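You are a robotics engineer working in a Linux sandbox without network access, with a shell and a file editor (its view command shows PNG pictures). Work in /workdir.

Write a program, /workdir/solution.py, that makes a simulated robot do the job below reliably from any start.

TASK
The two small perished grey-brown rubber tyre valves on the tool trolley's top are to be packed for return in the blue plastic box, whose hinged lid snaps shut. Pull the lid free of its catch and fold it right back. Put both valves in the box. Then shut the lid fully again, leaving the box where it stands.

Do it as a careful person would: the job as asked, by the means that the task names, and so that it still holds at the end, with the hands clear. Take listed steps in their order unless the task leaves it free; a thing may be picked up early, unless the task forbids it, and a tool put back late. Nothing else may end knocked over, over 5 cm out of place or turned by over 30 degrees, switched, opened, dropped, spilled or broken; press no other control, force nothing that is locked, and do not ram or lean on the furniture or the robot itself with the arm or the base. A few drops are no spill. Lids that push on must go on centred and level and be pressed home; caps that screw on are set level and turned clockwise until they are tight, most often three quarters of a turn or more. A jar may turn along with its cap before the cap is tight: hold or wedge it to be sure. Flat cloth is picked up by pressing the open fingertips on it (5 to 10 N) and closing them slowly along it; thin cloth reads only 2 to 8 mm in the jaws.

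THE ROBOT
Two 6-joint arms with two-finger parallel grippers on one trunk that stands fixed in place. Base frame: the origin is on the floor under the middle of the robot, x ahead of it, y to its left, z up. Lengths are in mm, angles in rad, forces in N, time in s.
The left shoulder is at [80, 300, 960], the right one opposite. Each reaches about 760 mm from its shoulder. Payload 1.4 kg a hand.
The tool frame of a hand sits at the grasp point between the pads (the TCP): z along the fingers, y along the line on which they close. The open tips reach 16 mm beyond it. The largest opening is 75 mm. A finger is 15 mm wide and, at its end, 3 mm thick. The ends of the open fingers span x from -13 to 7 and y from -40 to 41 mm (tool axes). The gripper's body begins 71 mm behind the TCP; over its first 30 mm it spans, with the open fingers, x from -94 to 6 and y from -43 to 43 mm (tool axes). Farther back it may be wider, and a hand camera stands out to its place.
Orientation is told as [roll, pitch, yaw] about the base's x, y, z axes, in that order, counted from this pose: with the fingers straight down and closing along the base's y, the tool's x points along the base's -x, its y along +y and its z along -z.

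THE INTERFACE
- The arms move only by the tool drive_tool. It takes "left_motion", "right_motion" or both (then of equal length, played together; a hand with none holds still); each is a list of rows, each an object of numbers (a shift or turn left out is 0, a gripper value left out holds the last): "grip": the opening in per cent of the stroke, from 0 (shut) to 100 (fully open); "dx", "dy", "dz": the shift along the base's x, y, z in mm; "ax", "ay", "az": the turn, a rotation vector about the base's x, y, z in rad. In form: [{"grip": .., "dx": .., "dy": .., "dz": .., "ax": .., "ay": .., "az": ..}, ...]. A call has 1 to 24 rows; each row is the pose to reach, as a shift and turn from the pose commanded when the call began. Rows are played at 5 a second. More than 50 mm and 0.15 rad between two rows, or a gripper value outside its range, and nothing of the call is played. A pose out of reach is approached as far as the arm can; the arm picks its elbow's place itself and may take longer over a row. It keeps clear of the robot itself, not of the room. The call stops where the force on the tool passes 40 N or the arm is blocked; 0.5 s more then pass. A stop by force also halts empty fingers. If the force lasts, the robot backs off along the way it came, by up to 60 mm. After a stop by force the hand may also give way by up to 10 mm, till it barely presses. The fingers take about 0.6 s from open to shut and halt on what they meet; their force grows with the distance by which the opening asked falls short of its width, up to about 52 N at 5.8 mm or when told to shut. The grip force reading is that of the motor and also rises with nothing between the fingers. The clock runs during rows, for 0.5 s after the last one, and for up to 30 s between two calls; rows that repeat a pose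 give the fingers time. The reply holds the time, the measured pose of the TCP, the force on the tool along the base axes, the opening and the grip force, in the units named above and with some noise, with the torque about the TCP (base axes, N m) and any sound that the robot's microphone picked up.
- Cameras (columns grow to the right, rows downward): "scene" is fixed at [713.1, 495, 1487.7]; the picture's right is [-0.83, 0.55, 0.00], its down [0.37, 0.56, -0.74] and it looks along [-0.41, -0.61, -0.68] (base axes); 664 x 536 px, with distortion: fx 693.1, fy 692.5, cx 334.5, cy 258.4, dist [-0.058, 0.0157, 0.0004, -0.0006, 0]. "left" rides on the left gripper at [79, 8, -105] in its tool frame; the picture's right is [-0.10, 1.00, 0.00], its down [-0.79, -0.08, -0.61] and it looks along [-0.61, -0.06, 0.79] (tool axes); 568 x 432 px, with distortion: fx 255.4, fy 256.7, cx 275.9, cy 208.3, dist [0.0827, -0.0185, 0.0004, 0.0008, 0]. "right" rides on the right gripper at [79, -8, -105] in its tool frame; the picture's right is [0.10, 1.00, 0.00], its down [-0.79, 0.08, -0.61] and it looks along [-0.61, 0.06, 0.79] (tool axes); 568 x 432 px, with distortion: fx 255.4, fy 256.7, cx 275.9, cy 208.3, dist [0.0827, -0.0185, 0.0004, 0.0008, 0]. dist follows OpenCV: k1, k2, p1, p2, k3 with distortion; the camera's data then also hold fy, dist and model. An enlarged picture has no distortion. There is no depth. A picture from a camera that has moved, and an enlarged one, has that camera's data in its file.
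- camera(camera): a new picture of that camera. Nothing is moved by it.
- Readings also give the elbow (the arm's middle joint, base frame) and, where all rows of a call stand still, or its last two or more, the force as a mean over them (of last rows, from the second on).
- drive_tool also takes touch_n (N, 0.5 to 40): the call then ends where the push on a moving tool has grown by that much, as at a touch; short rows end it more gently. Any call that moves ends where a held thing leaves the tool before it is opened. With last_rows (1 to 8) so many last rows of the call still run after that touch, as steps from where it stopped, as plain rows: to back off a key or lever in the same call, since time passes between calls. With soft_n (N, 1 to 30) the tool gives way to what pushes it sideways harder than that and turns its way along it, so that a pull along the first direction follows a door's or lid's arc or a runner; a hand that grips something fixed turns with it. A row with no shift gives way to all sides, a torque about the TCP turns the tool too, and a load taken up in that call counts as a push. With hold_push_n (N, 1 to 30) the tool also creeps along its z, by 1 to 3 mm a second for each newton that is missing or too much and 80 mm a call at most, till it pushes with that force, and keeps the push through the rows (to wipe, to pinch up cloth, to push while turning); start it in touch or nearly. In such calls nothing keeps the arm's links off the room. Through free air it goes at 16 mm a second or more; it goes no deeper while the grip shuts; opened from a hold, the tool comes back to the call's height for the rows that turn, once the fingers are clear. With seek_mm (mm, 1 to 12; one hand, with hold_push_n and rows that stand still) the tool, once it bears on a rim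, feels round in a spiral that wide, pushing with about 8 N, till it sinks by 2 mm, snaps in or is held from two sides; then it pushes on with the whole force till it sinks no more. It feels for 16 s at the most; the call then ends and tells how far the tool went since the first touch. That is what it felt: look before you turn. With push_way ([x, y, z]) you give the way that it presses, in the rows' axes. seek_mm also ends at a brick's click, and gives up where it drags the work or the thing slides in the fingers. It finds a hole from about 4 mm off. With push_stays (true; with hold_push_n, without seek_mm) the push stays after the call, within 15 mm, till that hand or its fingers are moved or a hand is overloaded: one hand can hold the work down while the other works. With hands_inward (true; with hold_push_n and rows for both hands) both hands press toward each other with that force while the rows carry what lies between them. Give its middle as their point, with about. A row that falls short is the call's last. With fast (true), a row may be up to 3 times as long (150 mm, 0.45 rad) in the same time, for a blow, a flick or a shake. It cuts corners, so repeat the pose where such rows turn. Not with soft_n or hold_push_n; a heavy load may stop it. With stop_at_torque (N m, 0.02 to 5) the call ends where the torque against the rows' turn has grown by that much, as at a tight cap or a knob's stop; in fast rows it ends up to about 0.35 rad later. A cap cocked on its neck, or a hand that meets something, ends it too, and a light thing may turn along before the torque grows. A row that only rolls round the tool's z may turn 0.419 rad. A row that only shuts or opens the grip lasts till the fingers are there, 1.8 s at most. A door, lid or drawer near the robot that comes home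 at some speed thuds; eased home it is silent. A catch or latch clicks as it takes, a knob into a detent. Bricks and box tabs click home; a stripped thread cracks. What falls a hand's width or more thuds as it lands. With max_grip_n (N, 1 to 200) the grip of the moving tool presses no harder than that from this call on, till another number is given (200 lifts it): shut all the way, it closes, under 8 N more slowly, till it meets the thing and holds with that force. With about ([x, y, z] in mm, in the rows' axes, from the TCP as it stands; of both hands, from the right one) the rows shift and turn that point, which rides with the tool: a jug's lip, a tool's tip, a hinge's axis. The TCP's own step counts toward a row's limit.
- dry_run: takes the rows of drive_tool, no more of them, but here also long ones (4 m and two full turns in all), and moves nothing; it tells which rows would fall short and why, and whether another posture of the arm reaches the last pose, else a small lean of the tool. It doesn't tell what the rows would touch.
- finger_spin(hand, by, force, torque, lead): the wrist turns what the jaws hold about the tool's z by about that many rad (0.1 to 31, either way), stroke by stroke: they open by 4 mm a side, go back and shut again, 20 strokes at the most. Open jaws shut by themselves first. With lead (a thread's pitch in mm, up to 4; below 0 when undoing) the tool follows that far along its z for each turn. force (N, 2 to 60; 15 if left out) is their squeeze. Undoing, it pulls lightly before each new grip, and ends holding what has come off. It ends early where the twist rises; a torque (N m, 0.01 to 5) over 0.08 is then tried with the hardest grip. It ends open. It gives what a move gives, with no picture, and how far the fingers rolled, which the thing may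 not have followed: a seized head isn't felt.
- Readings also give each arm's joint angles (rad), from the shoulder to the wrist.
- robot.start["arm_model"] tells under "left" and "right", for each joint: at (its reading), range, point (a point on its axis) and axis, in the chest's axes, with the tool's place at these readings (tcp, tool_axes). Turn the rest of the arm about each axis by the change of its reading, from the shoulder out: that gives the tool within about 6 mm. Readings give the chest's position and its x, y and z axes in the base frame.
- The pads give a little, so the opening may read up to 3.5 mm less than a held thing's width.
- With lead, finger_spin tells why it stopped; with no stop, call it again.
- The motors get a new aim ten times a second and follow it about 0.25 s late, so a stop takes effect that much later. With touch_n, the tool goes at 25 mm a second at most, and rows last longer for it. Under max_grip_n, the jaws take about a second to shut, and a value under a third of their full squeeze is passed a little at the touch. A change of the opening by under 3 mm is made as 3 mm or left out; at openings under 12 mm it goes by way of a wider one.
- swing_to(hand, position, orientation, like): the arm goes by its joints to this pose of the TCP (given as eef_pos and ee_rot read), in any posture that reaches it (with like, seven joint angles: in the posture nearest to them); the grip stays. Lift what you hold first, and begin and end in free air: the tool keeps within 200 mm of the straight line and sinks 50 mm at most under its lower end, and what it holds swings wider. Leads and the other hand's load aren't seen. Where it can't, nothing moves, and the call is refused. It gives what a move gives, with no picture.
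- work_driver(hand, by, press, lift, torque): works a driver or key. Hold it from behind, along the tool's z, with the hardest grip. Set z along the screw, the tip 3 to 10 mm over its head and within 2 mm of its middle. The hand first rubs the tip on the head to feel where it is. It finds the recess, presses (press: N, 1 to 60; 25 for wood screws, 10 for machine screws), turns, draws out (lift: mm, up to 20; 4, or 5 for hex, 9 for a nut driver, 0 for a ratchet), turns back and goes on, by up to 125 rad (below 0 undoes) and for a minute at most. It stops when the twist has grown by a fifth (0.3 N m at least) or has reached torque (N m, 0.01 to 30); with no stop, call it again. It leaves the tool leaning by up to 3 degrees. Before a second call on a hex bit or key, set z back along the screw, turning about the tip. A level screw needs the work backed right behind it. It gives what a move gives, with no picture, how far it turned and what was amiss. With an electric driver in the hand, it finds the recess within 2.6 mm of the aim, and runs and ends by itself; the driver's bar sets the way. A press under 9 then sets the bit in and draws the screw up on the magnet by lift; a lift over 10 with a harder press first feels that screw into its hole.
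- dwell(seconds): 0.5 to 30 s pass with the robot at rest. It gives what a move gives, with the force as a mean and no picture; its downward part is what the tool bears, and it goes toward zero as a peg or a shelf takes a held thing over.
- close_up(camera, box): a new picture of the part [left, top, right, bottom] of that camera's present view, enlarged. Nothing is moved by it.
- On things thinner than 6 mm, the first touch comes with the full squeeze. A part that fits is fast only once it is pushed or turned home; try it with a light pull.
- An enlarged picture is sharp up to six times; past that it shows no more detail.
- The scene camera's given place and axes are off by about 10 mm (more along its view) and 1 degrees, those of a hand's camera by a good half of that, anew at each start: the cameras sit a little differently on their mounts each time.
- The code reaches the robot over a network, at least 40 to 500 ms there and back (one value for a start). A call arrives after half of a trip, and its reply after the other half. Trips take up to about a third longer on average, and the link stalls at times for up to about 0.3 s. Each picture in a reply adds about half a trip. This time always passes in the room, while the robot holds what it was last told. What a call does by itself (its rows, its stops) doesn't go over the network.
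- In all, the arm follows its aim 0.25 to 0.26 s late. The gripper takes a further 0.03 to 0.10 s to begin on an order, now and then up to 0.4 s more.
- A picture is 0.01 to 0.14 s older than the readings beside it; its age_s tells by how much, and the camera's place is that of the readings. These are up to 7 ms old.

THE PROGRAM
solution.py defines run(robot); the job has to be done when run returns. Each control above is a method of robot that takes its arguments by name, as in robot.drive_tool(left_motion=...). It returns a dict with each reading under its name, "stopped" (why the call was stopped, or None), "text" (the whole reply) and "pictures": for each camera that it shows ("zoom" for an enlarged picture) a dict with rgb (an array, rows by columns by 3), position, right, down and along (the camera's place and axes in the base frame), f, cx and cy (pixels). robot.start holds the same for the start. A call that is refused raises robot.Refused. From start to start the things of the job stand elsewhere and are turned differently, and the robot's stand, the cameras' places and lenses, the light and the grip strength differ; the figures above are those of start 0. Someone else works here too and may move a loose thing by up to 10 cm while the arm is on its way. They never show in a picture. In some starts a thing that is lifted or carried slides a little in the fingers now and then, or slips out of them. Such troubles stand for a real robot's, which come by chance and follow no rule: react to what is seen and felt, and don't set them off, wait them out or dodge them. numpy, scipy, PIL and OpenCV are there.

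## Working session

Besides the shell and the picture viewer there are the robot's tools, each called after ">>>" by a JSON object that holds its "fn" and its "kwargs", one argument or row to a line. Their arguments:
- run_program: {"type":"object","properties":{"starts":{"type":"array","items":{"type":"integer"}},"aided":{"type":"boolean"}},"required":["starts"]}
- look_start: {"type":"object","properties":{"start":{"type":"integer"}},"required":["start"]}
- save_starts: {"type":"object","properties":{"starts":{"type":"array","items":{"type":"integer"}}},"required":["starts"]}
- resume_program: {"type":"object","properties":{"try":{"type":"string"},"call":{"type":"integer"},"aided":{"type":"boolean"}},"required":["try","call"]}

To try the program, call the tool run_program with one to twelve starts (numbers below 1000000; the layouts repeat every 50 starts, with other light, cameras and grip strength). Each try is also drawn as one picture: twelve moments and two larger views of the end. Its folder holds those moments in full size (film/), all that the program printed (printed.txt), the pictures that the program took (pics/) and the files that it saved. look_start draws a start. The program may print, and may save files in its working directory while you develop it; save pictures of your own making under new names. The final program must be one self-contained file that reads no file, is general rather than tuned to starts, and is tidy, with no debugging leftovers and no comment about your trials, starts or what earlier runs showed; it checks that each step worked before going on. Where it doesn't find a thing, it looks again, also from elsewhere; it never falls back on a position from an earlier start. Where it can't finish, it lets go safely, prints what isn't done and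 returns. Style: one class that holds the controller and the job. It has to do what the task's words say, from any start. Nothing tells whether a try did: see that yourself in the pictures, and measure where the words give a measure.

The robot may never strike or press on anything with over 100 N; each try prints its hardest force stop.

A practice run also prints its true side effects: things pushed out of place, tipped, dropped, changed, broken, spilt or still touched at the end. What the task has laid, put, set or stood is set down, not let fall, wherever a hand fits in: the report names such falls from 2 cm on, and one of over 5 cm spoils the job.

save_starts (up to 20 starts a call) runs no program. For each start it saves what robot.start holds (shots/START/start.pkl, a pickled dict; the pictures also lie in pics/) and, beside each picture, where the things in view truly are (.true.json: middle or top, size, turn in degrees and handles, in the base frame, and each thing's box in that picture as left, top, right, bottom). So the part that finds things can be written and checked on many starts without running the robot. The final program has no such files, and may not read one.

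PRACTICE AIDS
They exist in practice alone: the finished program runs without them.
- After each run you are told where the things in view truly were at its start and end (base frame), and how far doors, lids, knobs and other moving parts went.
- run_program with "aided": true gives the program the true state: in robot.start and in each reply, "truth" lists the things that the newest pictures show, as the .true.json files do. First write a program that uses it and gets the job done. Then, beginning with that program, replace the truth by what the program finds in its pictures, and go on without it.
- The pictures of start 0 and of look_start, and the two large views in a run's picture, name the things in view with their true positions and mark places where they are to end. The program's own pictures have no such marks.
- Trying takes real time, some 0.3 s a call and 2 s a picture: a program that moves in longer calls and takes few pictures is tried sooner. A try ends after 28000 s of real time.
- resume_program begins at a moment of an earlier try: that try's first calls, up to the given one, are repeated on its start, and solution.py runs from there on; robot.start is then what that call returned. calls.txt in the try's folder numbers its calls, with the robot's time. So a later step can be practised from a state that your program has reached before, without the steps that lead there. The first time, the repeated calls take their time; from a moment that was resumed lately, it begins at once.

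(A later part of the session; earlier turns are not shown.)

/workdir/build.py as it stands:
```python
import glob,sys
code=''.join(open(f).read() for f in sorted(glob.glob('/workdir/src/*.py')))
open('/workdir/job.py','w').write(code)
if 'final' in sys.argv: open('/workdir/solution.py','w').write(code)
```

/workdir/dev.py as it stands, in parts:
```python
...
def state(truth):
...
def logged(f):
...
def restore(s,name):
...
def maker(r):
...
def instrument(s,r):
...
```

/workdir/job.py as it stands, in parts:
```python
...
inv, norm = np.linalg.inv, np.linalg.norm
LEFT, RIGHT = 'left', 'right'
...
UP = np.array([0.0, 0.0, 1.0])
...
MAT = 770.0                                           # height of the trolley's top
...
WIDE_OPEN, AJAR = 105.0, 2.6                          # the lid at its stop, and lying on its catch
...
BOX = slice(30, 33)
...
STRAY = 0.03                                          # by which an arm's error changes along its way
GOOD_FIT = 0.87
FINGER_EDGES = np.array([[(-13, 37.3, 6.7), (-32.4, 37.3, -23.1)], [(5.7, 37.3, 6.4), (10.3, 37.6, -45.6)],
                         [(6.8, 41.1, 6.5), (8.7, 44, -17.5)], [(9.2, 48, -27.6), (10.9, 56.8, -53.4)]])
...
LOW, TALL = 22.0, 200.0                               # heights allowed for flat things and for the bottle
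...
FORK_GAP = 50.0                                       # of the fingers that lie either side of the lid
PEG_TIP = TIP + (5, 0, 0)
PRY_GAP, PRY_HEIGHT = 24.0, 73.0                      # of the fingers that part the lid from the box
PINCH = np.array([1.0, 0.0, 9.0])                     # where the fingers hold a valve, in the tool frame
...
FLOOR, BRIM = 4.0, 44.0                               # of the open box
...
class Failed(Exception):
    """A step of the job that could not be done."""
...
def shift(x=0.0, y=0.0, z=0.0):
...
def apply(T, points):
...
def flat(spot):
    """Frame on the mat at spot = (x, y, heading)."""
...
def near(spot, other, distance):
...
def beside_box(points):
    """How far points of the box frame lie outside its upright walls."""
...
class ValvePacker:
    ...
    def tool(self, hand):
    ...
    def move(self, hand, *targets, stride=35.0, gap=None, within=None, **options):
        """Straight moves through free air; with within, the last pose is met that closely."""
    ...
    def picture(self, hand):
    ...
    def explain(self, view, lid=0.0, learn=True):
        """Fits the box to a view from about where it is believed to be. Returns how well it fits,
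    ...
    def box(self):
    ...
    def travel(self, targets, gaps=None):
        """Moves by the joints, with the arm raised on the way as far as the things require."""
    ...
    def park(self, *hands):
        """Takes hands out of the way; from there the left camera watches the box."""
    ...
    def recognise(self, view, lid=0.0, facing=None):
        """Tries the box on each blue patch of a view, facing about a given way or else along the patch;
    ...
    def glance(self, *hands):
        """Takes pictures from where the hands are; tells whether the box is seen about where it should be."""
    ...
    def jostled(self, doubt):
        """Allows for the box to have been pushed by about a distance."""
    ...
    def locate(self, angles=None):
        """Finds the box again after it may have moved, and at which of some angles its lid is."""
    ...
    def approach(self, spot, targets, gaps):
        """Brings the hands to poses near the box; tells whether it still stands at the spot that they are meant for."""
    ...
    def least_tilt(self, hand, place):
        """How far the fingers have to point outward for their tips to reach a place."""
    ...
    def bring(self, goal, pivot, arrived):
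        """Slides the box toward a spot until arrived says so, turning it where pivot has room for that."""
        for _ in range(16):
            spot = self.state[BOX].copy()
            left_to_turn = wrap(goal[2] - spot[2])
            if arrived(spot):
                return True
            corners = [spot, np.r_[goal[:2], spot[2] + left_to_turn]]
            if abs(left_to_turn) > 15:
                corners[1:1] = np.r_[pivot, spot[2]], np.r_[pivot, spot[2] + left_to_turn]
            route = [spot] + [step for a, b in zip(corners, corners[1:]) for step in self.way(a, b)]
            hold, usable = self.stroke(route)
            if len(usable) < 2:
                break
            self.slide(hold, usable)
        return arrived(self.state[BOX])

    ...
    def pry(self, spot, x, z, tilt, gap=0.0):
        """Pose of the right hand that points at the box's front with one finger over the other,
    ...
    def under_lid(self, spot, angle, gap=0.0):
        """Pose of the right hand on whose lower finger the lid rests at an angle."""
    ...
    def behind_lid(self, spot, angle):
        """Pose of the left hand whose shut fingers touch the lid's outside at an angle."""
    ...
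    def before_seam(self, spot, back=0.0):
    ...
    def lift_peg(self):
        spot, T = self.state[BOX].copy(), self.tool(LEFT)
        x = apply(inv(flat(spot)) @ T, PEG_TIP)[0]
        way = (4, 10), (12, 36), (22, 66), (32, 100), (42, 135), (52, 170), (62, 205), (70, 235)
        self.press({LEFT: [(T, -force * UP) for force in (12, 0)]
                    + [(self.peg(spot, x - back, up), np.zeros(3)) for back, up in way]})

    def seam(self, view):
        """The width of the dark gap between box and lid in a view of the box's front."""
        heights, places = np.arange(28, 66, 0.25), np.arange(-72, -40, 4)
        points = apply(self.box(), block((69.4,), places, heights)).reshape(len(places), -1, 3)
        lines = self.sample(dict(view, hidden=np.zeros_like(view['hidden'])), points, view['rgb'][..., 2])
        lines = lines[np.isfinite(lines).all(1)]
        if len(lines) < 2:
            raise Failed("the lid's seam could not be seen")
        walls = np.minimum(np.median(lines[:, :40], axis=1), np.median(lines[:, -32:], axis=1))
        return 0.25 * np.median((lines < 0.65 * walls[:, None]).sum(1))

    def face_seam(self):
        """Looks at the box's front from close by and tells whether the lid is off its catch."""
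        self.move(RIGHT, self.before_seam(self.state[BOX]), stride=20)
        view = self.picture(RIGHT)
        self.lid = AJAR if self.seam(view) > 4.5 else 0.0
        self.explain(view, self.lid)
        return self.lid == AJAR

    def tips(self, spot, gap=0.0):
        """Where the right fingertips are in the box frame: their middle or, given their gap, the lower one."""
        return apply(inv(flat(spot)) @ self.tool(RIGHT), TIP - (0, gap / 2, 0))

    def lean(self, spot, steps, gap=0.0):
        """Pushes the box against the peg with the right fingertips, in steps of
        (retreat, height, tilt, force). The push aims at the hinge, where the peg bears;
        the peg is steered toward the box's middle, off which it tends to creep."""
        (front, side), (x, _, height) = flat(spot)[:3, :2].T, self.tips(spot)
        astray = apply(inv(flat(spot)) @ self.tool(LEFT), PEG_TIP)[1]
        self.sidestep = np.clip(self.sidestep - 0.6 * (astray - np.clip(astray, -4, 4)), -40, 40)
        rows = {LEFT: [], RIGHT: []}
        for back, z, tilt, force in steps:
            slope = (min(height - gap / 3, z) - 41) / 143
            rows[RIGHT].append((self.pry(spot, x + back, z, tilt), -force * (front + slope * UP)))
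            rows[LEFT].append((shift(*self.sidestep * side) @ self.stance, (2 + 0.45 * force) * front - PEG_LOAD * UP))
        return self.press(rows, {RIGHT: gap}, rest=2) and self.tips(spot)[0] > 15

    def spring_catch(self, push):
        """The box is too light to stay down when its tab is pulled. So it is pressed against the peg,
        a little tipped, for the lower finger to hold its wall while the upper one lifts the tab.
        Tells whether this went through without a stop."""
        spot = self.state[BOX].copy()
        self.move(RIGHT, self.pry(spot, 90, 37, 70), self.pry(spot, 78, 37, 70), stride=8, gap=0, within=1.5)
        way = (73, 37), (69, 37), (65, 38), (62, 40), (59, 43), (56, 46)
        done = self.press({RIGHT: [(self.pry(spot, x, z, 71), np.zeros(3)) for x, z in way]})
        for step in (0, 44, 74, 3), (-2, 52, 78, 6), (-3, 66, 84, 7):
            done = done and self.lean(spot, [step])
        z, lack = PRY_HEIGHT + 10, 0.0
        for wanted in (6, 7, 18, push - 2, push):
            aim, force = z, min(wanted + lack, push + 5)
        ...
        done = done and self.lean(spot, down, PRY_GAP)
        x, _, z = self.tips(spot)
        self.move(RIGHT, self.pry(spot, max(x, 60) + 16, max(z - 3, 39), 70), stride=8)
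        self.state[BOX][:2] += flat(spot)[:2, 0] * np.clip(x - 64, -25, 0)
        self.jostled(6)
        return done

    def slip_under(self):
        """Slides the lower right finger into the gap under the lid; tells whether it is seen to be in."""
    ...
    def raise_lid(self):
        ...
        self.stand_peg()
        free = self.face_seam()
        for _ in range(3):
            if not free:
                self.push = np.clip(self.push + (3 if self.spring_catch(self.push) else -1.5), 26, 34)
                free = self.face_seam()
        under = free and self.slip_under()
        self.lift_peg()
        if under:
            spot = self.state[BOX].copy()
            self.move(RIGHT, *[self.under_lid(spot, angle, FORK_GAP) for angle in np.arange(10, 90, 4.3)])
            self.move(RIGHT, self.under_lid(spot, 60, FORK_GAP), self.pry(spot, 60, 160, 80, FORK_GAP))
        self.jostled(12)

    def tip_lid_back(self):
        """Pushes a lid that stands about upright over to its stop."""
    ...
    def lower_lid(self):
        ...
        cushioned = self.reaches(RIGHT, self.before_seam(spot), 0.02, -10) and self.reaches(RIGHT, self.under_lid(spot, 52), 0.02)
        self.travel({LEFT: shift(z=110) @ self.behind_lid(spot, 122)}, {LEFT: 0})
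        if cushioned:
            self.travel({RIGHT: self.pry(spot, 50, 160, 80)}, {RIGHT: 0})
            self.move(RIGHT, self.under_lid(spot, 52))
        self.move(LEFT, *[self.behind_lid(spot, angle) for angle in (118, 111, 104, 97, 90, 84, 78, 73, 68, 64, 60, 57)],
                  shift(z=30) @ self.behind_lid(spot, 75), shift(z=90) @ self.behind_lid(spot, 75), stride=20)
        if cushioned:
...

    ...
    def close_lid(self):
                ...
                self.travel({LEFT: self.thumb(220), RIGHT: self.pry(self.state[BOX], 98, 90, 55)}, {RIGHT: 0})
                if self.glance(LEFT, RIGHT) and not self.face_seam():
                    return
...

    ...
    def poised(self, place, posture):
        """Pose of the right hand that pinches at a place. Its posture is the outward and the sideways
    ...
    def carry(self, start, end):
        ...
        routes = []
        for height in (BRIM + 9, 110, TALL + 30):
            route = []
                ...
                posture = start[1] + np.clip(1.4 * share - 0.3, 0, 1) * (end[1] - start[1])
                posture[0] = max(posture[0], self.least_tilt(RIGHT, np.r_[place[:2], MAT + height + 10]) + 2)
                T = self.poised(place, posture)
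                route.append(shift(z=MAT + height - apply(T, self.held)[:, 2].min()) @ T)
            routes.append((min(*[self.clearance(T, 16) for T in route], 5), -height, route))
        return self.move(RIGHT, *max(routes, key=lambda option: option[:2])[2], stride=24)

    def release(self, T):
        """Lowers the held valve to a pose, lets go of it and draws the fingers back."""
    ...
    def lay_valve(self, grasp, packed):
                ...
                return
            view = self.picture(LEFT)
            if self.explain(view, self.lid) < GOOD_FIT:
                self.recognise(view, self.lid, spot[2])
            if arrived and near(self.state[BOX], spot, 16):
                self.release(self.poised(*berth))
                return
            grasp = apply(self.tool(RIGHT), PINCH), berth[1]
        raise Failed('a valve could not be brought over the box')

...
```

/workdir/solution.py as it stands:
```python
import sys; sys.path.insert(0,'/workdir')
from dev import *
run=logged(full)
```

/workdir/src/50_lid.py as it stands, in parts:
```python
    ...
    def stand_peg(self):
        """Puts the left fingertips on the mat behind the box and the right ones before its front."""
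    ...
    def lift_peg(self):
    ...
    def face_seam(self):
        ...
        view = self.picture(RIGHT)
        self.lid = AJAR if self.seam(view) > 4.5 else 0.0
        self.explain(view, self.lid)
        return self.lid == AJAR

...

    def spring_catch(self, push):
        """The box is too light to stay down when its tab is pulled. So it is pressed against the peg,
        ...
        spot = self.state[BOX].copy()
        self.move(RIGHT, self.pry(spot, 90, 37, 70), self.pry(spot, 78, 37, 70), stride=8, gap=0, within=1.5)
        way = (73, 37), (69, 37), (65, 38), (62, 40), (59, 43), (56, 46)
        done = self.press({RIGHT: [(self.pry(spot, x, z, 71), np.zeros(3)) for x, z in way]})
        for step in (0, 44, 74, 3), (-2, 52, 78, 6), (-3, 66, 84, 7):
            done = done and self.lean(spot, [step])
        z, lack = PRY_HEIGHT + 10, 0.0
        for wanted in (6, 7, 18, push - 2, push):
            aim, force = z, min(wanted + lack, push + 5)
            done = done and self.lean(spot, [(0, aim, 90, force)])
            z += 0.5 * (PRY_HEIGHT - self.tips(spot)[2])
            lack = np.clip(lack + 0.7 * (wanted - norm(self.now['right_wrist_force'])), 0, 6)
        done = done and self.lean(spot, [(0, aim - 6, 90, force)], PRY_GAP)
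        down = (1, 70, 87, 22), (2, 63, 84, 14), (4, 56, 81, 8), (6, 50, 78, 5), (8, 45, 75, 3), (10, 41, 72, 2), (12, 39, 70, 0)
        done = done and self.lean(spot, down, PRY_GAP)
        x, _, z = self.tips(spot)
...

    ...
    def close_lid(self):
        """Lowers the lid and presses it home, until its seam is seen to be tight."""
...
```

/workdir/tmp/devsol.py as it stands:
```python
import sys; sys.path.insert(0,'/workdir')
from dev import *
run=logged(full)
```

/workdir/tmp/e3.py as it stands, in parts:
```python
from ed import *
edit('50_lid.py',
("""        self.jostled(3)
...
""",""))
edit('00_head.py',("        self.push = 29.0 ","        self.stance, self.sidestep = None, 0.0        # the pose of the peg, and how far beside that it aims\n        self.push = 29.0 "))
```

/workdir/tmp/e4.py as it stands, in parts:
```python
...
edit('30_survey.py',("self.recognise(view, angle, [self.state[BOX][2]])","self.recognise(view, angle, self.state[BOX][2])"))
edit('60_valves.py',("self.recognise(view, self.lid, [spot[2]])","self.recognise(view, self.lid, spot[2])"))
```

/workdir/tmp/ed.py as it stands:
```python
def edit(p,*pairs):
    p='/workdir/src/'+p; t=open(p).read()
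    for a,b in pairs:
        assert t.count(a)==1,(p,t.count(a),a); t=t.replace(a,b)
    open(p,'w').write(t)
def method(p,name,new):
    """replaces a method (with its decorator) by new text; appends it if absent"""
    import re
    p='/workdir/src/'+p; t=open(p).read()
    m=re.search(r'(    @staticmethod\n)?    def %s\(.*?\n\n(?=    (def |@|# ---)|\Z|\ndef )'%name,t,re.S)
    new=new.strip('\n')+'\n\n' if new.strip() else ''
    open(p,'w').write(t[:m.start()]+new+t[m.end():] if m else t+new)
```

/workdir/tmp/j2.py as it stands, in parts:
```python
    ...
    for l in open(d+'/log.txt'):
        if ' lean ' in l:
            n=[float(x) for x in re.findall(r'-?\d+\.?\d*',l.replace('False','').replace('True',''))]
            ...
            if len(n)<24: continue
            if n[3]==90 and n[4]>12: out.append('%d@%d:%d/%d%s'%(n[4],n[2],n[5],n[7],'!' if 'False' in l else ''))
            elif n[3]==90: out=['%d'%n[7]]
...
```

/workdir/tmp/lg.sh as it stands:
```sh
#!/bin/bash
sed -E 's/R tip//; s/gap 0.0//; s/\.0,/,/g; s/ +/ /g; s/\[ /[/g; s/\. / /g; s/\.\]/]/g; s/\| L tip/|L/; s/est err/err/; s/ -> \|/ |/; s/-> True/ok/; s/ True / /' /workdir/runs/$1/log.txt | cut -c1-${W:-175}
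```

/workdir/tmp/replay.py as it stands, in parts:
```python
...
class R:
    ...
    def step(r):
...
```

```bash
cd /workdir/tmp; cat > e5.py <<'E'
from ed import *
edit('60_valves.py',
("for height in (BRIM + 9, 110, TALL + 30):","for least in (0, 110, TALL + 30):"),
("""                posture[0] = max(posture[0], self.least_tilt(RIGHT, np.r_[place[:2], MAT + height + 10]) + 2)
""","""                height = max(least, np.interp(beside_box(apply(inv(self.box()), place)), (45, 100), (BRIM + 24, BRIM)))
                posture[0] = max(posture[0], self.least_tilt(RIGHT, np.r_[place[:2], MAT + height + 10]) + 2)
"""),
("5), -height, route))","5), -least, route))"),
("""            view = self.picture(LEFT)
            if self.explain(view, self.lid) < GOOD_FIT:
                self.recognise(view, self.lid, spot[2])
            if arrived and near(self.state[BOX], spot, 16):
                self.release(self.poised(*berth))
                return
            grasp = apply(self.tool(RIGHT), PINCH), berth[1]
""","""            if arrived and self.explain(self.picture(LEFT), self.lid) > FAIR_FIT and near(self.state[BOX], spot, 16):
                self.release(self.poised(*berth))
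                return
            self.move(RIGHT, shift(z=50) @ self.tool(RIGHT))
            self.locate()
            self.park(LEFT)
            self.travel({RIGHT: shift(z=70) @ self.poised(*grasp)})
"""))
edit('00_head.py',("GOOD_FIT = 0.87\n","GOOD_FIT, FAIR_FIT = 0.87, 0.72                       # of the box in a clear view, and behind an arm\n"))
method('50_lid.py','face_seam','''    def face_seam(self):
        """Looks at the box's front from close by to find whether the lid is on its catch or off it;
        tells whether the box was seen there."""
        self.move(RIGHT, self.before_seam(self.state[BOX]), stride=20)
        view = self.picture(RIGHT)
        lid = AJAR if self.seam(view) > 4.5 else 0.0
        seen = self.explain(view, lid) > GOOD_FIT
        self.lid = lid if seen else self.lid
        return seen
''')
edit('50_lid.py',
("""        if len(lines) < 2:
            raise Failed("the lid's seam could not be seen")
""","""        if len(lines) < 2:
            return 0.0
"""),
("""    def lean(self, spot, steps, gap=0.0):
""","""    def peg_tips(self, spot):
        return apply(inv(flat(spot)) @ self.tool(LEFT), PEG_TIP)

    def slipped_in(self, spot):
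        \"\"\"Whether the right fingertips are so near the peg that they must have got in under the lid.\"\"\"
        return norm((self.tips(spot) - self.peg_tips(spot) - 41 * UP)[::2]) < 101

    def lean(self, spot, steps, gap=0.0):
"""),
("astray = apply(inv(flat(spot)) @ self.tool(LEFT), PEG_TIP)[1]","astray = self.peg_tips(spot)[1]"),
("""        spot, T = self.state[BOX].copy(), self.tool(LEFT)
        x = apply(inv(flat(spot)) @ T, PEG_TIP)[0]
""","""        spot = self.state[BOX].copy()
        T, x = self.tool(LEFT), self.peg_tips(spot)[0]
"""),
("rest=2) and self.tips(spot)[0] > 15","rest=2) and not self.slipped_in(spot)"),
("""        x, _, z = self.tips(spot)
        self.move(RIGHT, self.pry(spot, max(x, 60) + 16, max(z - 3, 39), 70), stride=8)
        self.state[BOX][:2] += flat(spot)[:2, 0] * np.clip(x - 64, -25, 0)
        self.jostled(6)
        return done
""","""        self.state[BOX][:2] += flat(spot)[:2, 0] * np.clip(self.peg_tips(spot)[0] + 68, -25, 0)
        self.jostled(6)
        spot = self.state[BOX].copy()
        x, _, z = self.tips(spot)
        out = ((x, 62, 82), (60, 54, 80), (84, 53, 78)) if self.slipped_in(spot) else ((max(x, 60) + 16, max(z - 3, 39), 70),)
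        self.move(RIGHT, *[self.pry(spot, *at) for at in out], stride=8, gap=0 if len(out) > 1 else None)
        return done
"""),
("""        free = self.face_seam()
        for _ in range(3):
            if not free:
                self.push = np.clip(self.push + (3 if self.spring_catch(self.push) else -1.5), 26, 34)
                free = self.face_seam()
        under = free and self.slip_under()
""","""        seen = self.face_seam()
        for _ in range(3):
            if seen and not self.lid:
                self.push = np.clip(self.push + (3 if self.spring_catch(self.push) else -1.5), 26, 34)
                seen = self.face_seam()
        under = seen and self.lid and self.slip_under()
"""),
("""self.pry(spot, 60, 160, 80, FORK_GAP))
""","""self.pry(spot, 60, 160, 80, FORK_GAP))
        else:
            self.move(RIGHT, self.pry(self.state[BOX], 108, 56, 72), self.pry(self.state[BOX], 108, 100, 55), stride=12)
"""),
("if self.glance(LEFT, RIGHT) and not self.face_seam():","if self.glance(LEFT, RIGHT) and self.face_seam() and not self.lid:"),
("""        self.travel({LEFT: shift(z=110) @ self.behind_lid(spot, 122)}, {LEFT: 0})
        if cushioned:
            self.travel({RIGHT: self.pry(spot, 50, 160, 80)}, {RIGHT: 0})
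            self.move(RIGHT, self.under_lid(spot, 52))
""","""        self.travel({LEFT: shift(z=110) @ self.behind_lid(spot, 122)}, {LEFT: 0})
        if cushioned:
            if not self.approach(spot, {RIGHT: self.pry(spot, 50, 160, 80)}, {RIGHT: 0}):
                return
            self.move(RIGHT, self.under_lid(spot, 52))
"""))
E
python e5.py; cd ..; python build.py; grep -n "def lower_lid" -A16 job.py | head -5
```

```text
1165:    def lower_lid(self):
1166-        """Tips the lid forward with the left hand and lets it down on the right hand's fingers."""
1167-        spot = self.state[BOX].copy()
1168-        cushioned = self.reaches(RIGHT, self.before_seam(spot), 0.02, -10) and self.reaches(RIGHT, self.under_lid(spot, 52), 0.02)
1169-        self.travel({LEFT: shift(z=110) @ self.behind_lid(spot, 122)}, {LEFT: 0})
```

```bash
cd /workdir/tmp; cat > e6.py <<'E'
from ed import *
edit('50_lid.py',
("""        lid = AJAR if self.seam(view) > 4.5 else 0.0
        seen = self.explain(view, lid) > GOOD_FIT
        self.lid = lid if seen else self.lid
        return seen
""","""        self.lid = AJAR if self.seam(view) > 4.5 else 0.0
        return self.explain(view, self.lid) > GOOD_FIT
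"""),
("""        seen = self.face_seam()
        for _ in range(3):
            if seen and not self.lid:
                self.push = np.clip(self.push + (3 if self.spring_catch(self.push) else -1.5), 26, 34)
                seen = self.face_seam()
        under = seen and self.lid and self.slip_under()
""","""        self.face_seam()
        for _ in range(0 if self.lid else 3):
            self.push = np.clip(self.push + (3 if self.spring_catch(self.push) else -1.5), 26, 34)
            if not self.face_seam() or self.lid:
                break
        under = self.lid and self.slip_under()
"""),
("""        self.travel({LEFT: shift(z=110) @ self.behind_lid(spot, 122)}, {LEFT: 0})
        if cushioned:
            if not self.approach(spot, {RIGHT: self.pry(spot, 50, 160, 80)}, {RIGHT: 0}):
                return
            self.move(RIGHT, self.under_lid(spot, 52))
""","""        targets = {LEFT: shift(z=110) @ self.behind_lid(spot, 122)}
        if cushioned:
            self.travel(targets, {LEFT: 0})
            targets[RIGHT] = self.pry(spot, 50, 160, 80)
        if not self.approach(spot, targets, {LEFT: 0, RIGHT: 0}):
            return
        spot = self.state[BOX].copy()
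        if cushioned:
            self.move(RIGHT, self.under_lid(spot, 52))
"""))
E
python e6.py; cd ..; python build.py; cp tmp/devsol.py solution.py
```

```text
(no output)
```

>>> {"fn": "run_program", "kwargs": {
  "starts": [69,53,51,54,56,58],
  "aided": true
}}

```text
start 69: the program ran to its end; ended at 363 s after 229 calls; force stops 0; side effects: none; picture: runs/065_start69/film.png
truly, at the start (base frame, mm): lunch box lid middle [441.0, 75.0, 837.0], turned to -0.0 degrees (shut 0.0, open 105.0); perished snap-in valve middle [523.0, -100.0, 779.0], turned -133.0 degrees; perished snap-in valve middle [523.0, -149.0, 779.0], turned -172.0 degrees; leak finder bottle middle [520.0, -245.0, 865.0], turned -110.0 degrees; lunch box middle [444.0, 74.0, 791.0], turned -107.0 degrees; fire hose nozzle middle [670.0, -465.0, 975.0], turned -90.0 degrees; sockets drawer middle [488.0, 45.0, 676.0], slid to 0.0 (shut 0.0, open 349.0); paste brush middle [643.0, -73.0, 778.0], turned -98.0 degrees; spanners drawer middle [488.0, 45.0, 601.0], slid to 0.0 (shut 0.0, open 349.0); long tyre lever middle [740.0, 45.0, 777.0], turned -88.0 degrees
truly, at the end (base frame, mm): lunch box lid middle [447.0, 75.0, 837.0], turned to -0.0 degrees (shut 0.0, open 105.0); leak finder bottle middle [520.0, -245.0, 865.0], turned -110.0 degrees; lunch box middle [450.0, 74.0, 791.0], turned -107.0 degrees
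truly, parts that move: lunch box lid turns from 0 (shut) to 105 (open) degrees: -0 at the start, -0 to 105 on the way, -0 at the end; sockets drawer slides from 0 (shut) to 349 (open) mm: 0 at the start, 0 to 0 on the way, 0 at the end; spanners drawer slides from 0 (shut) to 349 (open) mm: 0 at the start, 0 to 0 on the way, 0 at the end; valves drawer slides from 0 (shut) to 349 (open) mm: 0 at the start, 0 to 0 on the way, 0 at the end; air tools drawer slides from 0 (shut) to 349 (open) mm: 0 at the start, 0 to 0 on the way, 0 at the end
end 229 BOX [450.  74. 163.] tilt [0] LID [-0.0]

start 53: the program ran to its end; ended at 224 s after 134 calls; force stops 0; side effects: lunch box was pushed out of place; lunch box lid is still touched; lunch box was dropped, not set down; picture: runs/065_start53/film.png
truly, at the start (base frame, mm): lunch box lid middle [461.0, 204.0, 837.0], turned to -0.0 degrees (shut 0.0, open 105.0); perished snap-in valve middle [523.0, -100.0, 779.0], turned -133.0 degrees; perished snap-in valve middle [523.0, -149.0, 779.0], turned -172.0 degrees; leak finder bottle middle [520.0, -245.0, 865.0], turned -110.0 degrees; lunch box middle [459.0, 206.0, 791.0], turned 53.0 degrees; fire hose nozzle middle [670.0, -465.0, 975.0], turned -90.0 degrees; paste brush middle [643.0, -73.0, 778.0], turned -98.0 degrees; sockets drawer middle [488.0, 45.0, 676.0], slid to 0.0 (shut 0.0, open 349.0); spanners drawer middle [488.0, 45.0, 601.0], slid to 0.0 (shut 0.0, open 349.0); long tyre lever middle [740.0, 45.0, 777.0], turned -88.0 degrees
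truly, at the end (base frame, mm): lunch box lid middle [270.0, -174.0, 880.0], turned to 36.2 degrees (shut 0.0, open 105.0); perished snap-in valve middle [523.0, -100.0, 779.0], turned -133.0 degrees; perished snap-in valve middle [523.0, -149.0, 779.0], turned -172.0 degrees; lunch box middle [285.0, -198.0, 796.0], turned -15.0 degrees; leak finder bottle middle [520.0, -248.0, 865.0], turned -109.0 degrees
truly, parts that move: lunch box lid turns from 0 (shut) to 105 (open) degrees: -0 at the start, -0 to 105 on the way, 36.2 at the end; sockets drawer slides from 0 (shut) to 349 (open) mm: 0 at the start, 0 to 0 on the way, 0 at the end; spanners drawer slides from 0 (shut) to 349 (open) mm: 0 at the start, 0 to 0 on the way, 0 at the end; valves drawer slides from 0 (shut) to 349 (open) mm: 0 at the start, 0 to 0 on the way, 0 at the end; air tools drawer slides from 0 (shut) to 349 (open) mm: 0 at the start, 0 to 0 on the way, 0 at the end; found parts drawer slides from 0 (shut) to 120 (open) mm: 0 at the start, 0 to 0 on the way, 0 at the end
FAILED opening the lid and packing the valves 102
FAILED shutting the lid 118
FAILED leaving the box where it stood 133
end 134 BOX [ 285. -198. -105.] tilt [15] LID [36.2]

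start 51: the program ran to its end; ended at 289 s after 190 calls; force stops 0; side effects: none; picture: runs/065_start51/film.png
truly, at the start (base frame, mm): lunch box lid middle [452.0, 83.0, 837.0], turned to -0.0 degrees (shut 0.0, open 105.0); perished snap-in valve middle [523.0, -150.0, 779.0], turned -133.0 degrees; perished snap-in valve middle [523.0, -199.0, 779.0], turned -172.0 degrees; leak finder bottle middle [520.0, -295.0, 865.0], turned -110.0 degrees; lunch box middle [454.0, 84.0, 791.0], turned -63.0 degrees; paste brush middle [643.0, -123.0, 778.0], turned -98.0 degrees; sockets drawer middle [488.0, -5.0, 676.0], slid to 0.0 (shut 0.0, open 349.0); spanners drawer middle [488.0, -5.0, 601.0], slid to 0.0 (shut 0.0, open 349.0)
truly, at the end (base frame, mm): lunch box lid middle [450.0, 89.0, 837.0], turned to -0.0 degrees (shut 0.0, open 105.0); leak finder bottle middle [520.0, -295.0, 865.0], turned -110.0 degrees; lunch box middle [452.0, 91.0, 791.0], turned -62.0 degrees
truly, parts that move: lunch box lid turns from 0 (shut) to 105 (open) degrees: -0 at the start, -0 to 105 on the way, -0 at the end; sockets drawer slides from 0 (shut) to 349 (open) mm: 0 at the start, 0 to 0 on the way, 0 at the end; spanners drawer slides from 0 (shut) to 349 (open) mm: 0 at the start, 0 to 0 on the way, 0 at the end; valves drawer slides from 0 (shut) to 349 (open) mm: 0 at the start, 0 to 0 on the way, 0 at the end; air tools drawer slides from 0 (shut) to 349 (open) mm: 0 at the start, 0 to 0 on the way, 0 at the end; found parts drawer slides from 0 (shut) to 120 (open) mm: 0 at the start, 0 to 0 on the way, 0 at the end
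end 190 BOX [ 452.   91. -152.] tilt [0] LID [-0.0]

start 54: the program ran to its end; ended at 427 s after 316 calls; force stops 0; side effects: none; picture: runs/065_start54/film.png
truly, at the start (base frame, mm): lunch box lid middle [471.0, 193.0, 837.0], turned to -0.0 degrees (shut 0.0, open 105.0); perished snap-in valve middle [523.0, -100.0, 779.0], turned -133.0 degrees; perished snap-in valve middle [523.0, -149.0, 779.0], turned -172.0 degrees; leak finder bottle middle [520.0, -245.0, 865.0], turned -110.0 degrees; lunch box middle [470.0, 191.0, 791.0], turned 155.0 degrees; sockets drawer middle [488.0, 45.0, 676.0], slid to 0.0 (shut 0.0, open 349.0); paste brush middle [643.0, -73.0, 778.0], turned -98.0 degrees; spanners drawer middle [488.0, 45.0, 601.0], slid to 0.0 (shut 0.0, open 349.0); long tyre lever middle [740.0, 45.0, 777.0], turned -88.0 degrees
truly, at the end (base frame, mm): lunch box lid middle [472.0, 194.0, 837.0], turned to -0.0 degrees (shut 0.0, open 105.0); leak finder bottle middle [520.0, -245.0, 865.0], turned -110.0 degrees; lunch box middle [471.0, 191.0, 791.0], turned 153.0 degrees
truly, parts that move: lunch box lid turns from 0 (shut) to 105 (open) degrees: -0 at the start, -0 to 105 on the way, -0 at the end; sockets drawer slides from 0 (shut) to 349 (open) mm: 0 at the start, 0 to 0 on the way, 0 at the end; spanners drawer slides from 0 (shut) to 349 (open) mm: 0 at the start, 0 to 0 on the way, 0 at the end; valves drawer slides from 0 (shut) to 349 (open) mm: 0 at the start, 0 to 0 on the way, 0 at the end; air tools drawer slides from 0 (shut) to 349 (open) mm: 0 at the start, 0 to 0 on the way, 0 at the end; found parts drawer slides from 0 (shut) to 120 (open) mm: 0 at the start, 0 to 0 on the way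, 0 at the end; small tube patch drawer slides from 0 (shut) to 120 (open) mm: 0 at the start, 0 to 0 on the way, 0 at the end; old nuts drawer slides from 0 (shut) to 120 (open) mm: 0 at the start, 0 to 0 on the way, 0 at the end
end 316 BOX [471. 191.  63.] tilt [0] LID [-0.0]

start 56: the program ran to its end; ended at 361 s after 255 calls; force stops 1, the hardest at 41 N; side effects: none; picture: runs/065_start56/film.png
truly, at the start (base frame, mm): lunch box lid middle [518.0, 156.0, 837.0], turned to -0.0 degrees (shut 0.0, open 105.0); perished snap-in valve middle [523.0, -150.0, 779.0], turned -133.0 degrees; perished snap-in valve middle [523.0, -199.0, 779.0], turned -172.0 degrees; leak finder bottle middle [520.0, -295.0, 865.0], turned -110.0 degrees; lunch box middle [517.0, 154.0, 791.0], turned 151.0 degrees; paste brush middle [643.0, -123.0, 778.0], turned -98.0 degrees; sockets drawer middle [488.0, -5.0, 676.0], slid to 0.0 (shut 0.0, open 349.0); spanners drawer middle [488.0, -5.0, 601.0], slid to 0.0 (shut 0.0, open 349.0)
truly, at the end (base frame, mm): lunch box lid middle [513.0, 159.0, 837.0], turned to -0.0 degrees (shut 0.0, open 105.0); leak finder bottle middle [520.0, -295.0, 865.0], turned -110.0 degrees; lunch box middle [512.0, 157.0, 791.0], turned 153.0 degrees
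truly, parts that move: lunch box lid turns from 0 (shut) to 105 (open) degrees: -0 at the start, -0 to 105 on the way, -0 at the end; sockets drawer slides from 0 (shut) to 349 (open) mm: 0 at the start, 0 to 0 on the way, 0 at the end; spanners drawer slides from 0 (shut) to 349 (open) mm: 0 at the start, 0 to 0 on the way, 0 at the end; valves drawer slides from 0 (shut) to 349 (open) mm: 0 at the start, 0 to 0 on the way, 0 at the end; found parts drawer slides from 0 (shut) to 120 (open) mm: 0 at the start, 0 to 0 on the way, 0 at the end; purple hub ring drawer slides from 0 (shut) to 120 (open) mm: 0 at the start, 0 to 0 on the way, 0 at the end; small tube patch drawer slides from 0 (shut) to 120 (open) mm: 0 at the start, 0 to 0 on the way, 0 at the end; air tools drawer slides from 0 (shut) to 349 (open) mm: 0 at the start, 0 to 0 on the way, 0 at the end
end 255 BOX [512. 157.  63.] tilt [0] LID [-0.0]

start 58: the program ran to its end; ended at 487 s after 279 calls; force stops 1, the hardest at 40 N; side effects: none; picture: runs/065_start58/film.png
truly, at the start (base frame, mm): lunch box lid middle [474.0, 194.0, 837.0], turned to -0.0 degrees (shut 0.0, open 105.0); perished snap-in valve middle [523.0, -150.0, 779.0], turned -133.0 degrees; perished snap-in valve middle [523.0, -199.0, 779.0], turned -172.0 degrees; leak finder bottle middle [520.0, -295.0, 865.0], turned -110.0 degrees; lunch box middle [472.0, 192.0, 791.0], turned 128.0 degrees; paste brush middle [643.0, -123.0, 778.0], turned -98.0 degrees; sockets drawer middle [488.0, -5.0, 676.0], slid to 0.0 (shut 0.0, open 349.0); spanners drawer middle [488.0, -5.0, 601.0], slid to 0.0 (shut 0.0, open 349.0)
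truly, at the end (base frame, mm): lunch box lid middle [472.0, 195.0, 837.0], turned to -0.0 degrees (shut 0.0, open 105.0); leak finder bottle middle [520.0, -295.0, 865.0], turned -110.0 degrees; lunch box middle [470.0, 193.0, 791.0], turned 129.0 degrees
truly, parts that move: lunch box lid turns from 0 (shut) to 105 (open) degrees: -0 at the start, -0 to 105 on the way, -0 at the end; sockets drawer slides from 0 (shut) to 349 (open) mm: 0 at the start, 0 to 0 on the way, 0 at the end; spanners drawer slides from 0 (shut) to 349 (open) mm: 0 at the start, 0 to 0 on the way, 0 at the end; valves drawer slides from 0 (shut) to 349 (open) mm: 0 at the start, 0 to 0 on the way, 0 at the end; air tools drawer slides from 0 (shut) to 349 (open) mm: 0 at the start, 0 to 0 on the way, 0 at the end; found parts drawer slides from 0 (shut) to 120 (open) mm: 0 at the start, 0 to 0 on the way, 0 at the end; purple hub ring drawer slides from 0 (shut) to 120 (open) mm: 0 at the start, 0 to 0 on the way, 0 at the end; small tube patch drawer slides from 0 (shut) to 120 (open) mm: 0 at the start, 0 to 0 on the way, 0 at the end
end 279 BOX [470. 193.  39.] tilt [0] LID [-0.0]
```

```bash
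cd /workdir/tmp; python j2.py 065; W=170 ./lg.sh 065_start53 | sed -n '/stand_peg/,$p' | sed -E 's/sd \[[^]]*\]//; s/\.[0-9]\b//g' | head -30
```

```text
65 51 76 18@80:44/72 27@80:43/73 29@80:42/74 29@74:42/85 end 55 (peg -76 11) [2.3]
65 53 72 18@82:52/73 29@82:50/72 32@82:47/77 32@76:9/66! [25.1]
65 54 71 20@84:51/69 32@86:50/69 32@88:50/70 32@82:49/76 end 62 (peg -74 12) [2.6]
65 56 72 20@84:49/71 32@84:47/69 34@86:46/71 34@80:51/78! [7.7]
65 58 72 18@82:46/73 30@82:43/75 34@81:45/78! [0.0]
65 58 73 18@83:41/75 27@82:38/74 28@81:37/74 28@75:37/75 end 48 (peg -77 -5) [2.8]
65 69 71 18@82:48/70 30@83:47/67 34@85:46/68 34@79:45/76 end 61 (peg -66 0) [2.6]
[69 t103] stand_peg[] | err [-1 -3 -0]  | BOX [500 180 -109] tilt [0] LID [-0]
[71 t104] face_seam[] ok | err [-0 -2 -0]  | BOX [500 180 -109] tilt [0] LID [-0]
77 lean [0, 44, 74, 3] [59 0 49] th 74 F [1 -0 2] |L [-68 -6 2] F [-2 -1 26] BOX [502 188 -111] tilt [5] LID [-0]
78 lean [-2, 52, 78, 6] [57 -2 54] th 78 F [6 -0 2] |L [-68 -7 3] F [-5 2 23] BOX [501 189 -111] tilt [7] LID [-0]
79 lean [-3, 66, 84, 7] [56 -1 55] th 82 F [8 -3 2] |L [-68 -7 3 ] F [-5 -0 26] BOX [501 189 -111] tilt [7] LID [-0]
80 lean [0, 83, 90, 6] [53 -0 75] th 89 F [4 -2 2] |L [-68 -7 2] F [-4 -1 27] BOX [501 188 -111] tilt [14] LID [0]
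81 lean [0, 82, 90, 8] [53 -0 72] th 89 F [7 -2 1] |L [-67 -6 2] F [-6 0 27] BOX [501 188 -111] tilt [13] LID [0]
82 lean [0, 82, 90, 18] [52 0 73 ] th 89 F [15 -1 1] |L [-65 -9 0] F [-10 -2 27 ] BOX [502 188 -111] tilt [13] LID [0]
83 lean [0, 82, 90, 29] [50 0 72] th 88 F [24 0 3] |L [-63 -9 0] F [-15 -0 26] BOX [503 188 -110] tilt [13] LID [-0]
84 lean [0, 82, 90, 32] [47 1 77] th 89 F [28 -1 5] |L [-63 -7 3] F [-15 -4 23] BOX [504 188 -110] tilt [15] LID [-0]
85 lean [0, 76, 90, 32] False [9 -34 66] th 87 gap 23 F [0 -0 2 ] |L [13 -38 2] F [-3 -2 22] BOX [468 112 -109] tilt [0] LID [39]
[86 t127] spring_catch[29] -> False | err [33 117 12]  | BOX [466 61 -122] tilt [0] LID [25]
[88 t128] face_seam[] -> False | err [34 129 16]  | BOX [465 49 -126] tilt [0] LID [28]
[90 t135] raise_lid[] | err [42 167 33]  | BOX [457 11 -143] tilt [3] LID [69]
Not done: opening the lid and packing the valves (the box is no longer to be seen).
== opening the lid and packing the valves False 102 
Not done: shutting the lid (the box is no longer to be seen).
== shutting the lid False 118 
Not done: leaving the box where it stood (the box is no longer to be seen).
== leaving the box where it stood False 133 
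end 134 BOX [285 -198 -105] tilt [15] LID [36]
```

View /workdir/runs/065_start53/film.png

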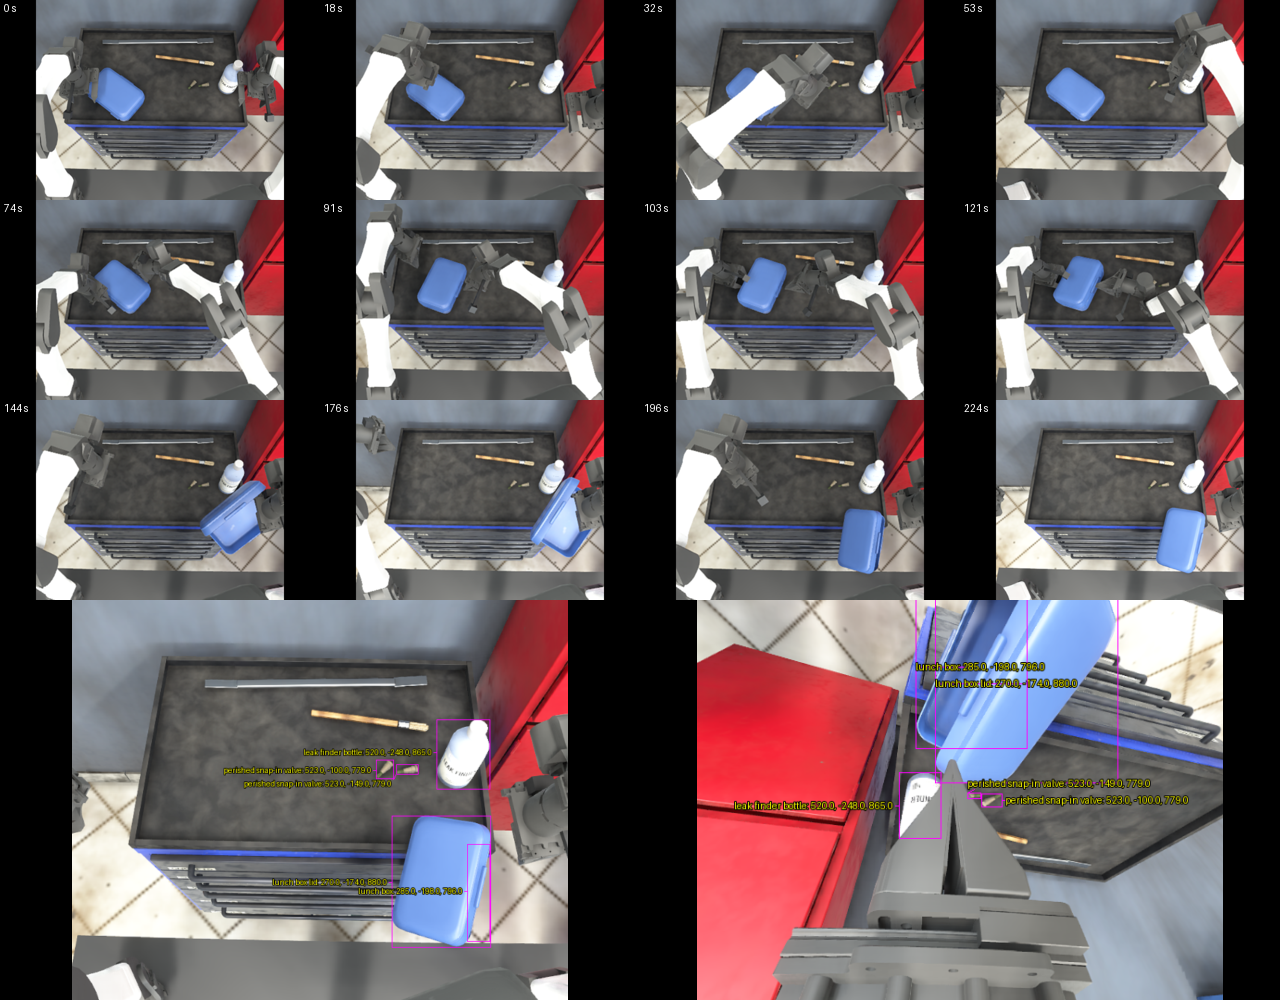

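```bash
cd /workdir/tmp; cat > e7.py <<'E'
from ed import *
edit('50_lid.py',
("def spring_catch(self, push):","def spring_catch(self, push, pre=0.0):"),
("self.move(RIGHT, self.pry(spot, 90, 37, 70), self.pry(spot, 78, 37, 70), stride=8, gap=0, within=1.5)","self.move(RIGHT, self.pry(spot, 90, 37, 70, -pre), self.pry(spot, 78, 37, 70, -pre), stride=8, gap=pre, within=1.5)"),
("[(self.pry(spot, x, z, 71), np.zeros(3)) for x, z in way]","[(self.pry(spot, x, z, 71, -pre), np.zeros(3)) for x, z in way]"),
("self.lean(spot, [step])","self.lean(spot, [np.subtract(step, (0, pre / 2, 0, 0))], pre)"),
("z, lack = PRY_HEIGHT + 10, 0.0","z, lack = PRY_HEIGHT + 10 - pre / 2, 0.0"),
("for wanted in (6, 7, 18, push - 2, push):","for wanted in (6, 7, 0.62 * push, push - 2, push):"),
("self.lean(spot, [(0, aim, 90, force)])","self.lean(spot, [(0, aim, 90, force)], pre)"),
("(PRY_HEIGHT - self.tips(spot)[2])","(PRY_HEIGHT - pre / 2 - self.tips(spot)[2])"),
("(0, aim - 6, 90, force)], PRY_GAP)","(0, aim - 6, 90, force)], PRY_GAP + pre / 2)"),
("self.lean(spot, down, PRY_GAP)","self.lean(spot, [(*step[:3], step[3] * push / 29) for step in down], PRY_GAP + pre / 2)"),
)
E
python e7.py; cd ..; python build.py
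cat > exp.py <<'E'
from dev import *
def experiment(path,variants):
    def f(r):
        s=maker(r); restore(s,path); instrument(s,r); first=True
        for push,pre in variants:
            if not first and s.lid==0 and not standing: s.stand_peg(); s.face_seam()
            first=False; print('VARIANT',push,pre)
            s.spring_catch(push,pre); standing=True
            if not s.face_seam(): print('LOST'); return
            if s.lid:
                s.lift_peg(); s.move(RIGHT,s.pry(s.state[BOX],108,100,55)); s.close_lid(); standing=False
        s.lift_peg(); s.park(LEFT,RIGHT)
    return logged(f)
E
cat > solution.py <<'E'
import sys; sys.path.insert(0,'/workdir')
from exp import *
run=experiment('/workdir/runs/065_start53/st_71.pkl',[(12,8),(20,8),(29,8),(29,8),(29,12),(29,8)])
E
cd tmp; sed -i "s/if ' lean ' in l:/if l.startswith('VARIANT') or l.startswith('LOST'): print(l.strip(),end=': ')\n        if ' lean ' in l:/; s/n\[3\]==90 and n\[4\]>12/n[3]==90 and n[4]>9.5/; s/out.append('%d@%d:%d\/%d%s'%(n\[4\],n\[2\],n\[5\],n\[7\],/out.append('%d:%d\/%d^%d%s'%(n[4],n[5],n[7],n[-2],/" j2.py; grep -n face_seam ../runs/065_start58/log.txt | head -1 | cut -c1-40
```

```text
42:[107 t170] face_seam[] -> True | est 
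```

>>> {"fn": "resume_program", "kwargs": {
  "try": "065_start53",
  "call": 71,
  "aided": true
}}

```text
start 53: the program ran to its end; ended at 372 s after 182 calls; force stops 3, the hardest at 40 N; side effects: lunch box was pushed out of place; picture: runs/066_start53/film.png
truly, at the start (base frame, mm): lunch box lid middle [461.0, 204.0, 837.0], turned to -0.0 degrees (shut 0.0, open 105.0); perished snap-in valve middle [523.0, -100.0, 779.0], turned -133.0 degrees; perished snap-in valve middle [523.0, -149.0, 779.0], turned -172.0 degrees; leak finder bottle middle [520.0, -245.0, 865.0], turned -110.0 degrees; lunch box middle [459.0, 206.0, 791.0], turned 53.0 degrees; fire hose nozzle middle [670.0, -465.0, 975.0], turned -90.0 degrees; paste brush middle [643.0, -73.0, 778.0], turned -98.0 degrees; sockets drawer middle [488.0, 45.0, 676.0], slid to 0.0 (shut 0.0, open 349.0); spanners drawer middle [488.0, 45.0, 601.0], slid to 0.0 (shut 0.0, open 349.0); long tyre lever middle [740.0, 45.0, 777.0], turned -88.0 degrees
truly, at the end (base frame, mm): lunch box lid middle [503.0, 170.0, 837.0], turned to -0.0 degrees (shut 0.0, open 105.0); perished snap-in valve middle [523.0, -100.0, 779.0], turned -133.0 degrees; perished snap-in valve middle [523.0, -149.0, 779.0], turned -172.0 degrees; leak finder bottle middle [520.0, -245.0, 865.0], turned -110.0 degrees; lunch box middle [503.0, 172.0, 792.0], turned -17.0 degrees
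truly, parts that move: lunch box lid turns from 0 (shut) to 105 (open) degrees: -0 at the start, -0 to 10.9 on the way, -0 at the end; sockets drawer slides from 0 (shut) to 349 (open) mm: 0 at the start, 0 to 0 on the way, 0 at the end; spanners drawer slides from 0 (shut) to 349 (open) mm: 0 at the start, 0 to 0 on the way, 0 at the end; valves drawer slides from 0 (shut) to 349 (open) mm: 0 at the start, 0 to 0 on the way, 0 at the end; air tools drawer slides from 0 (shut) to 349 (open) mm: 0 at the start, 0 to 0 on the way, 0 at the end; found parts drawer slides from 0 (shut) to 120 (open) mm: 0 at the start, 0 to 0 on the way, 0 at the end; purple hub ring drawer slides from 0 (shut) to 120 (open) mm: 0 at the start, 0 to 0 on the way, 0 at the end
```

```bash
cd /workdir/tmp; python j2.py 066; ./lg.sh 066_start53 | grep -E "!!|Error" | cut -c1-100
```

```text
VARIANT 12 8: 66 53 69 11:53/68^13 14:53/68^13 14:53/63^15 end 67 (peg -67 -8) [-0.0]
VARIANT 20 8: 66 53 68 12:57/70^13 20:56/70^14 21:57/66^12 21:57/55^11 end 72 (peg -59 -1) [-0.0]
VARIANT 29 8: 66 53 68 20:55/65^12 28:54/65^11 33:54/64^11 33:52/71^11 end 67 (peg -65 3) [2.6]
VARIANT 29 8: 66 53 67 18:50/66^12 30:49/64^11 34:48/64^11 34:46/71^10 end 59 (peg -61 1) [3.3]
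VARIANT 29 12: 66 53 60 20:50/67^14 33:49/61^11 34:48/63^12 34:52/71^7! [2.6]
VARIANT 29 8: 66 53 71 18:51/62^13 27:50/60^11 32:49/64^13 32:54/66^5! [2.6]
 !! call 58 ['heard: click']
 !! call 97 ['heard: click', 'stopped in row 3 (left hand): the force on the tool passed its limit a
 !! call 125 ['stopped in row 3 (right hand): the force on the tool passed its limit at 40 N (the re
 !! call 134 ['heard: click']
 !! call 164 ['stopped in row 3 (right hand): the force on the tool passed its limit at 40 N (the re
 !! call 173 ['heard: click']
```

```bash
cd /workdir; grep -m1 face_seam runs/064_start69/log.txt | cut -c1-20; cat > solution.py <<'E'
import sys; sys.path.insert(0,'/workdir')
from exp import *
run=experiment('/workdir/runs/065_start58/st_107.pkl',[(29,8),(29,8),(29,8),(27,8)])
E
```

```text
[79 t114] face_seam[
```

>>> {"fn": "resume_program", "kwargs": {
  "try": "065_start58",
  "call": 107,
  "aided": true
}}

```text
start 58: the program ran to its end; ended at 414 s after 144 calls; force stops 3, the hardest at 40 N; side effects: lunch box was pushed out of place; picture: runs/067_start58/film.png
truly, at the start (base frame, mm): lunch box lid middle [474.0, 194.0, 837.0], turned to -0.0 degrees (shut 0.0, open 105.0); perished snap-in valve middle [523.0, -150.0, 779.0], turned -133.0 degrees; perished snap-in valve middle [523.0, -199.0, 779.0], turned -172.0 degrees; leak finder bottle middle [520.0, -295.0, 865.0], turned -110.0 degrees; lunch box middle [472.0, 192.0, 791.0], turned 128.0 degrees; paste brush middle [643.0, -123.0, 778.0], turned -98.0 degrees; sockets drawer middle [488.0, -5.0, 676.0], slid to 0.0 (shut 0.0, open 349.0); spanners drawer middle [488.0, -5.0, 601.0], slid to 0.0 (shut 0.0, open 349.0)
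truly, at the end (base frame, mm): lunch box lid middle [528.0, 164.0, 837.0], turned to -0.0 degrees (shut 0.0, open 105.0); perished snap-in valve middle [523.0, -150.0, 779.0], turned -133.0 degrees; perished snap-in valve middle [523.0, -199.0, 779.0], turned -172.0 degrees; leak finder bottle middle [520.0, -295.0, 865.0], turned -110.0 degrees; lunch box middle [529.0, 166.0, 792.0], turned -13.0 degrees
truly, parts that move: lunch box lid turns from 0 (shut) to 105 (open) degrees: -0 at the start, -0 to 11.6 on the way, -0 at the end; sockets drawer slides from 0 (shut) to 349 (open) mm: 0 at the start, 0 to 0 on the way, 0 at the end; spanners drawer slides from 0 (shut) to 349 (open) mm: 0 at the start, 0 to 0 on the way, 0 at the end; valves drawer slides from 0 (shut) to 349 (open) mm: 0 at the start, 0 to 0 on the way, 0 at the end; air tools drawer slides from 0 (shut) to 349 (open) mm: 0 at the start, 0 to 0 on the way, 0 at the end; green air seal drawer slides from 0 (shut) to 120 (open) mm: -0 at the start, -0 to -0 on the way, -0 at the end; purple hub ring drawer slides from 0 (shut) to 120 (open) mm: 0 at the start, 0 to 0 on the way, 0 at the end; old nuts drawer slides from 0 (shut) to 120 (open) mm: 0 at the start, 0 to 0 on the way, 0 at the end
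```

```bash
cd /workdir; cat > solution.py <<'E'
import sys; sys.path.insert(0,'/workdir')
from exp import *
run=experiment('/workdir/runs/064_start69/st_79.pkl',[(29,8),(29,8),(29,8),(27,8)])
E
```

```text
(no output)
```

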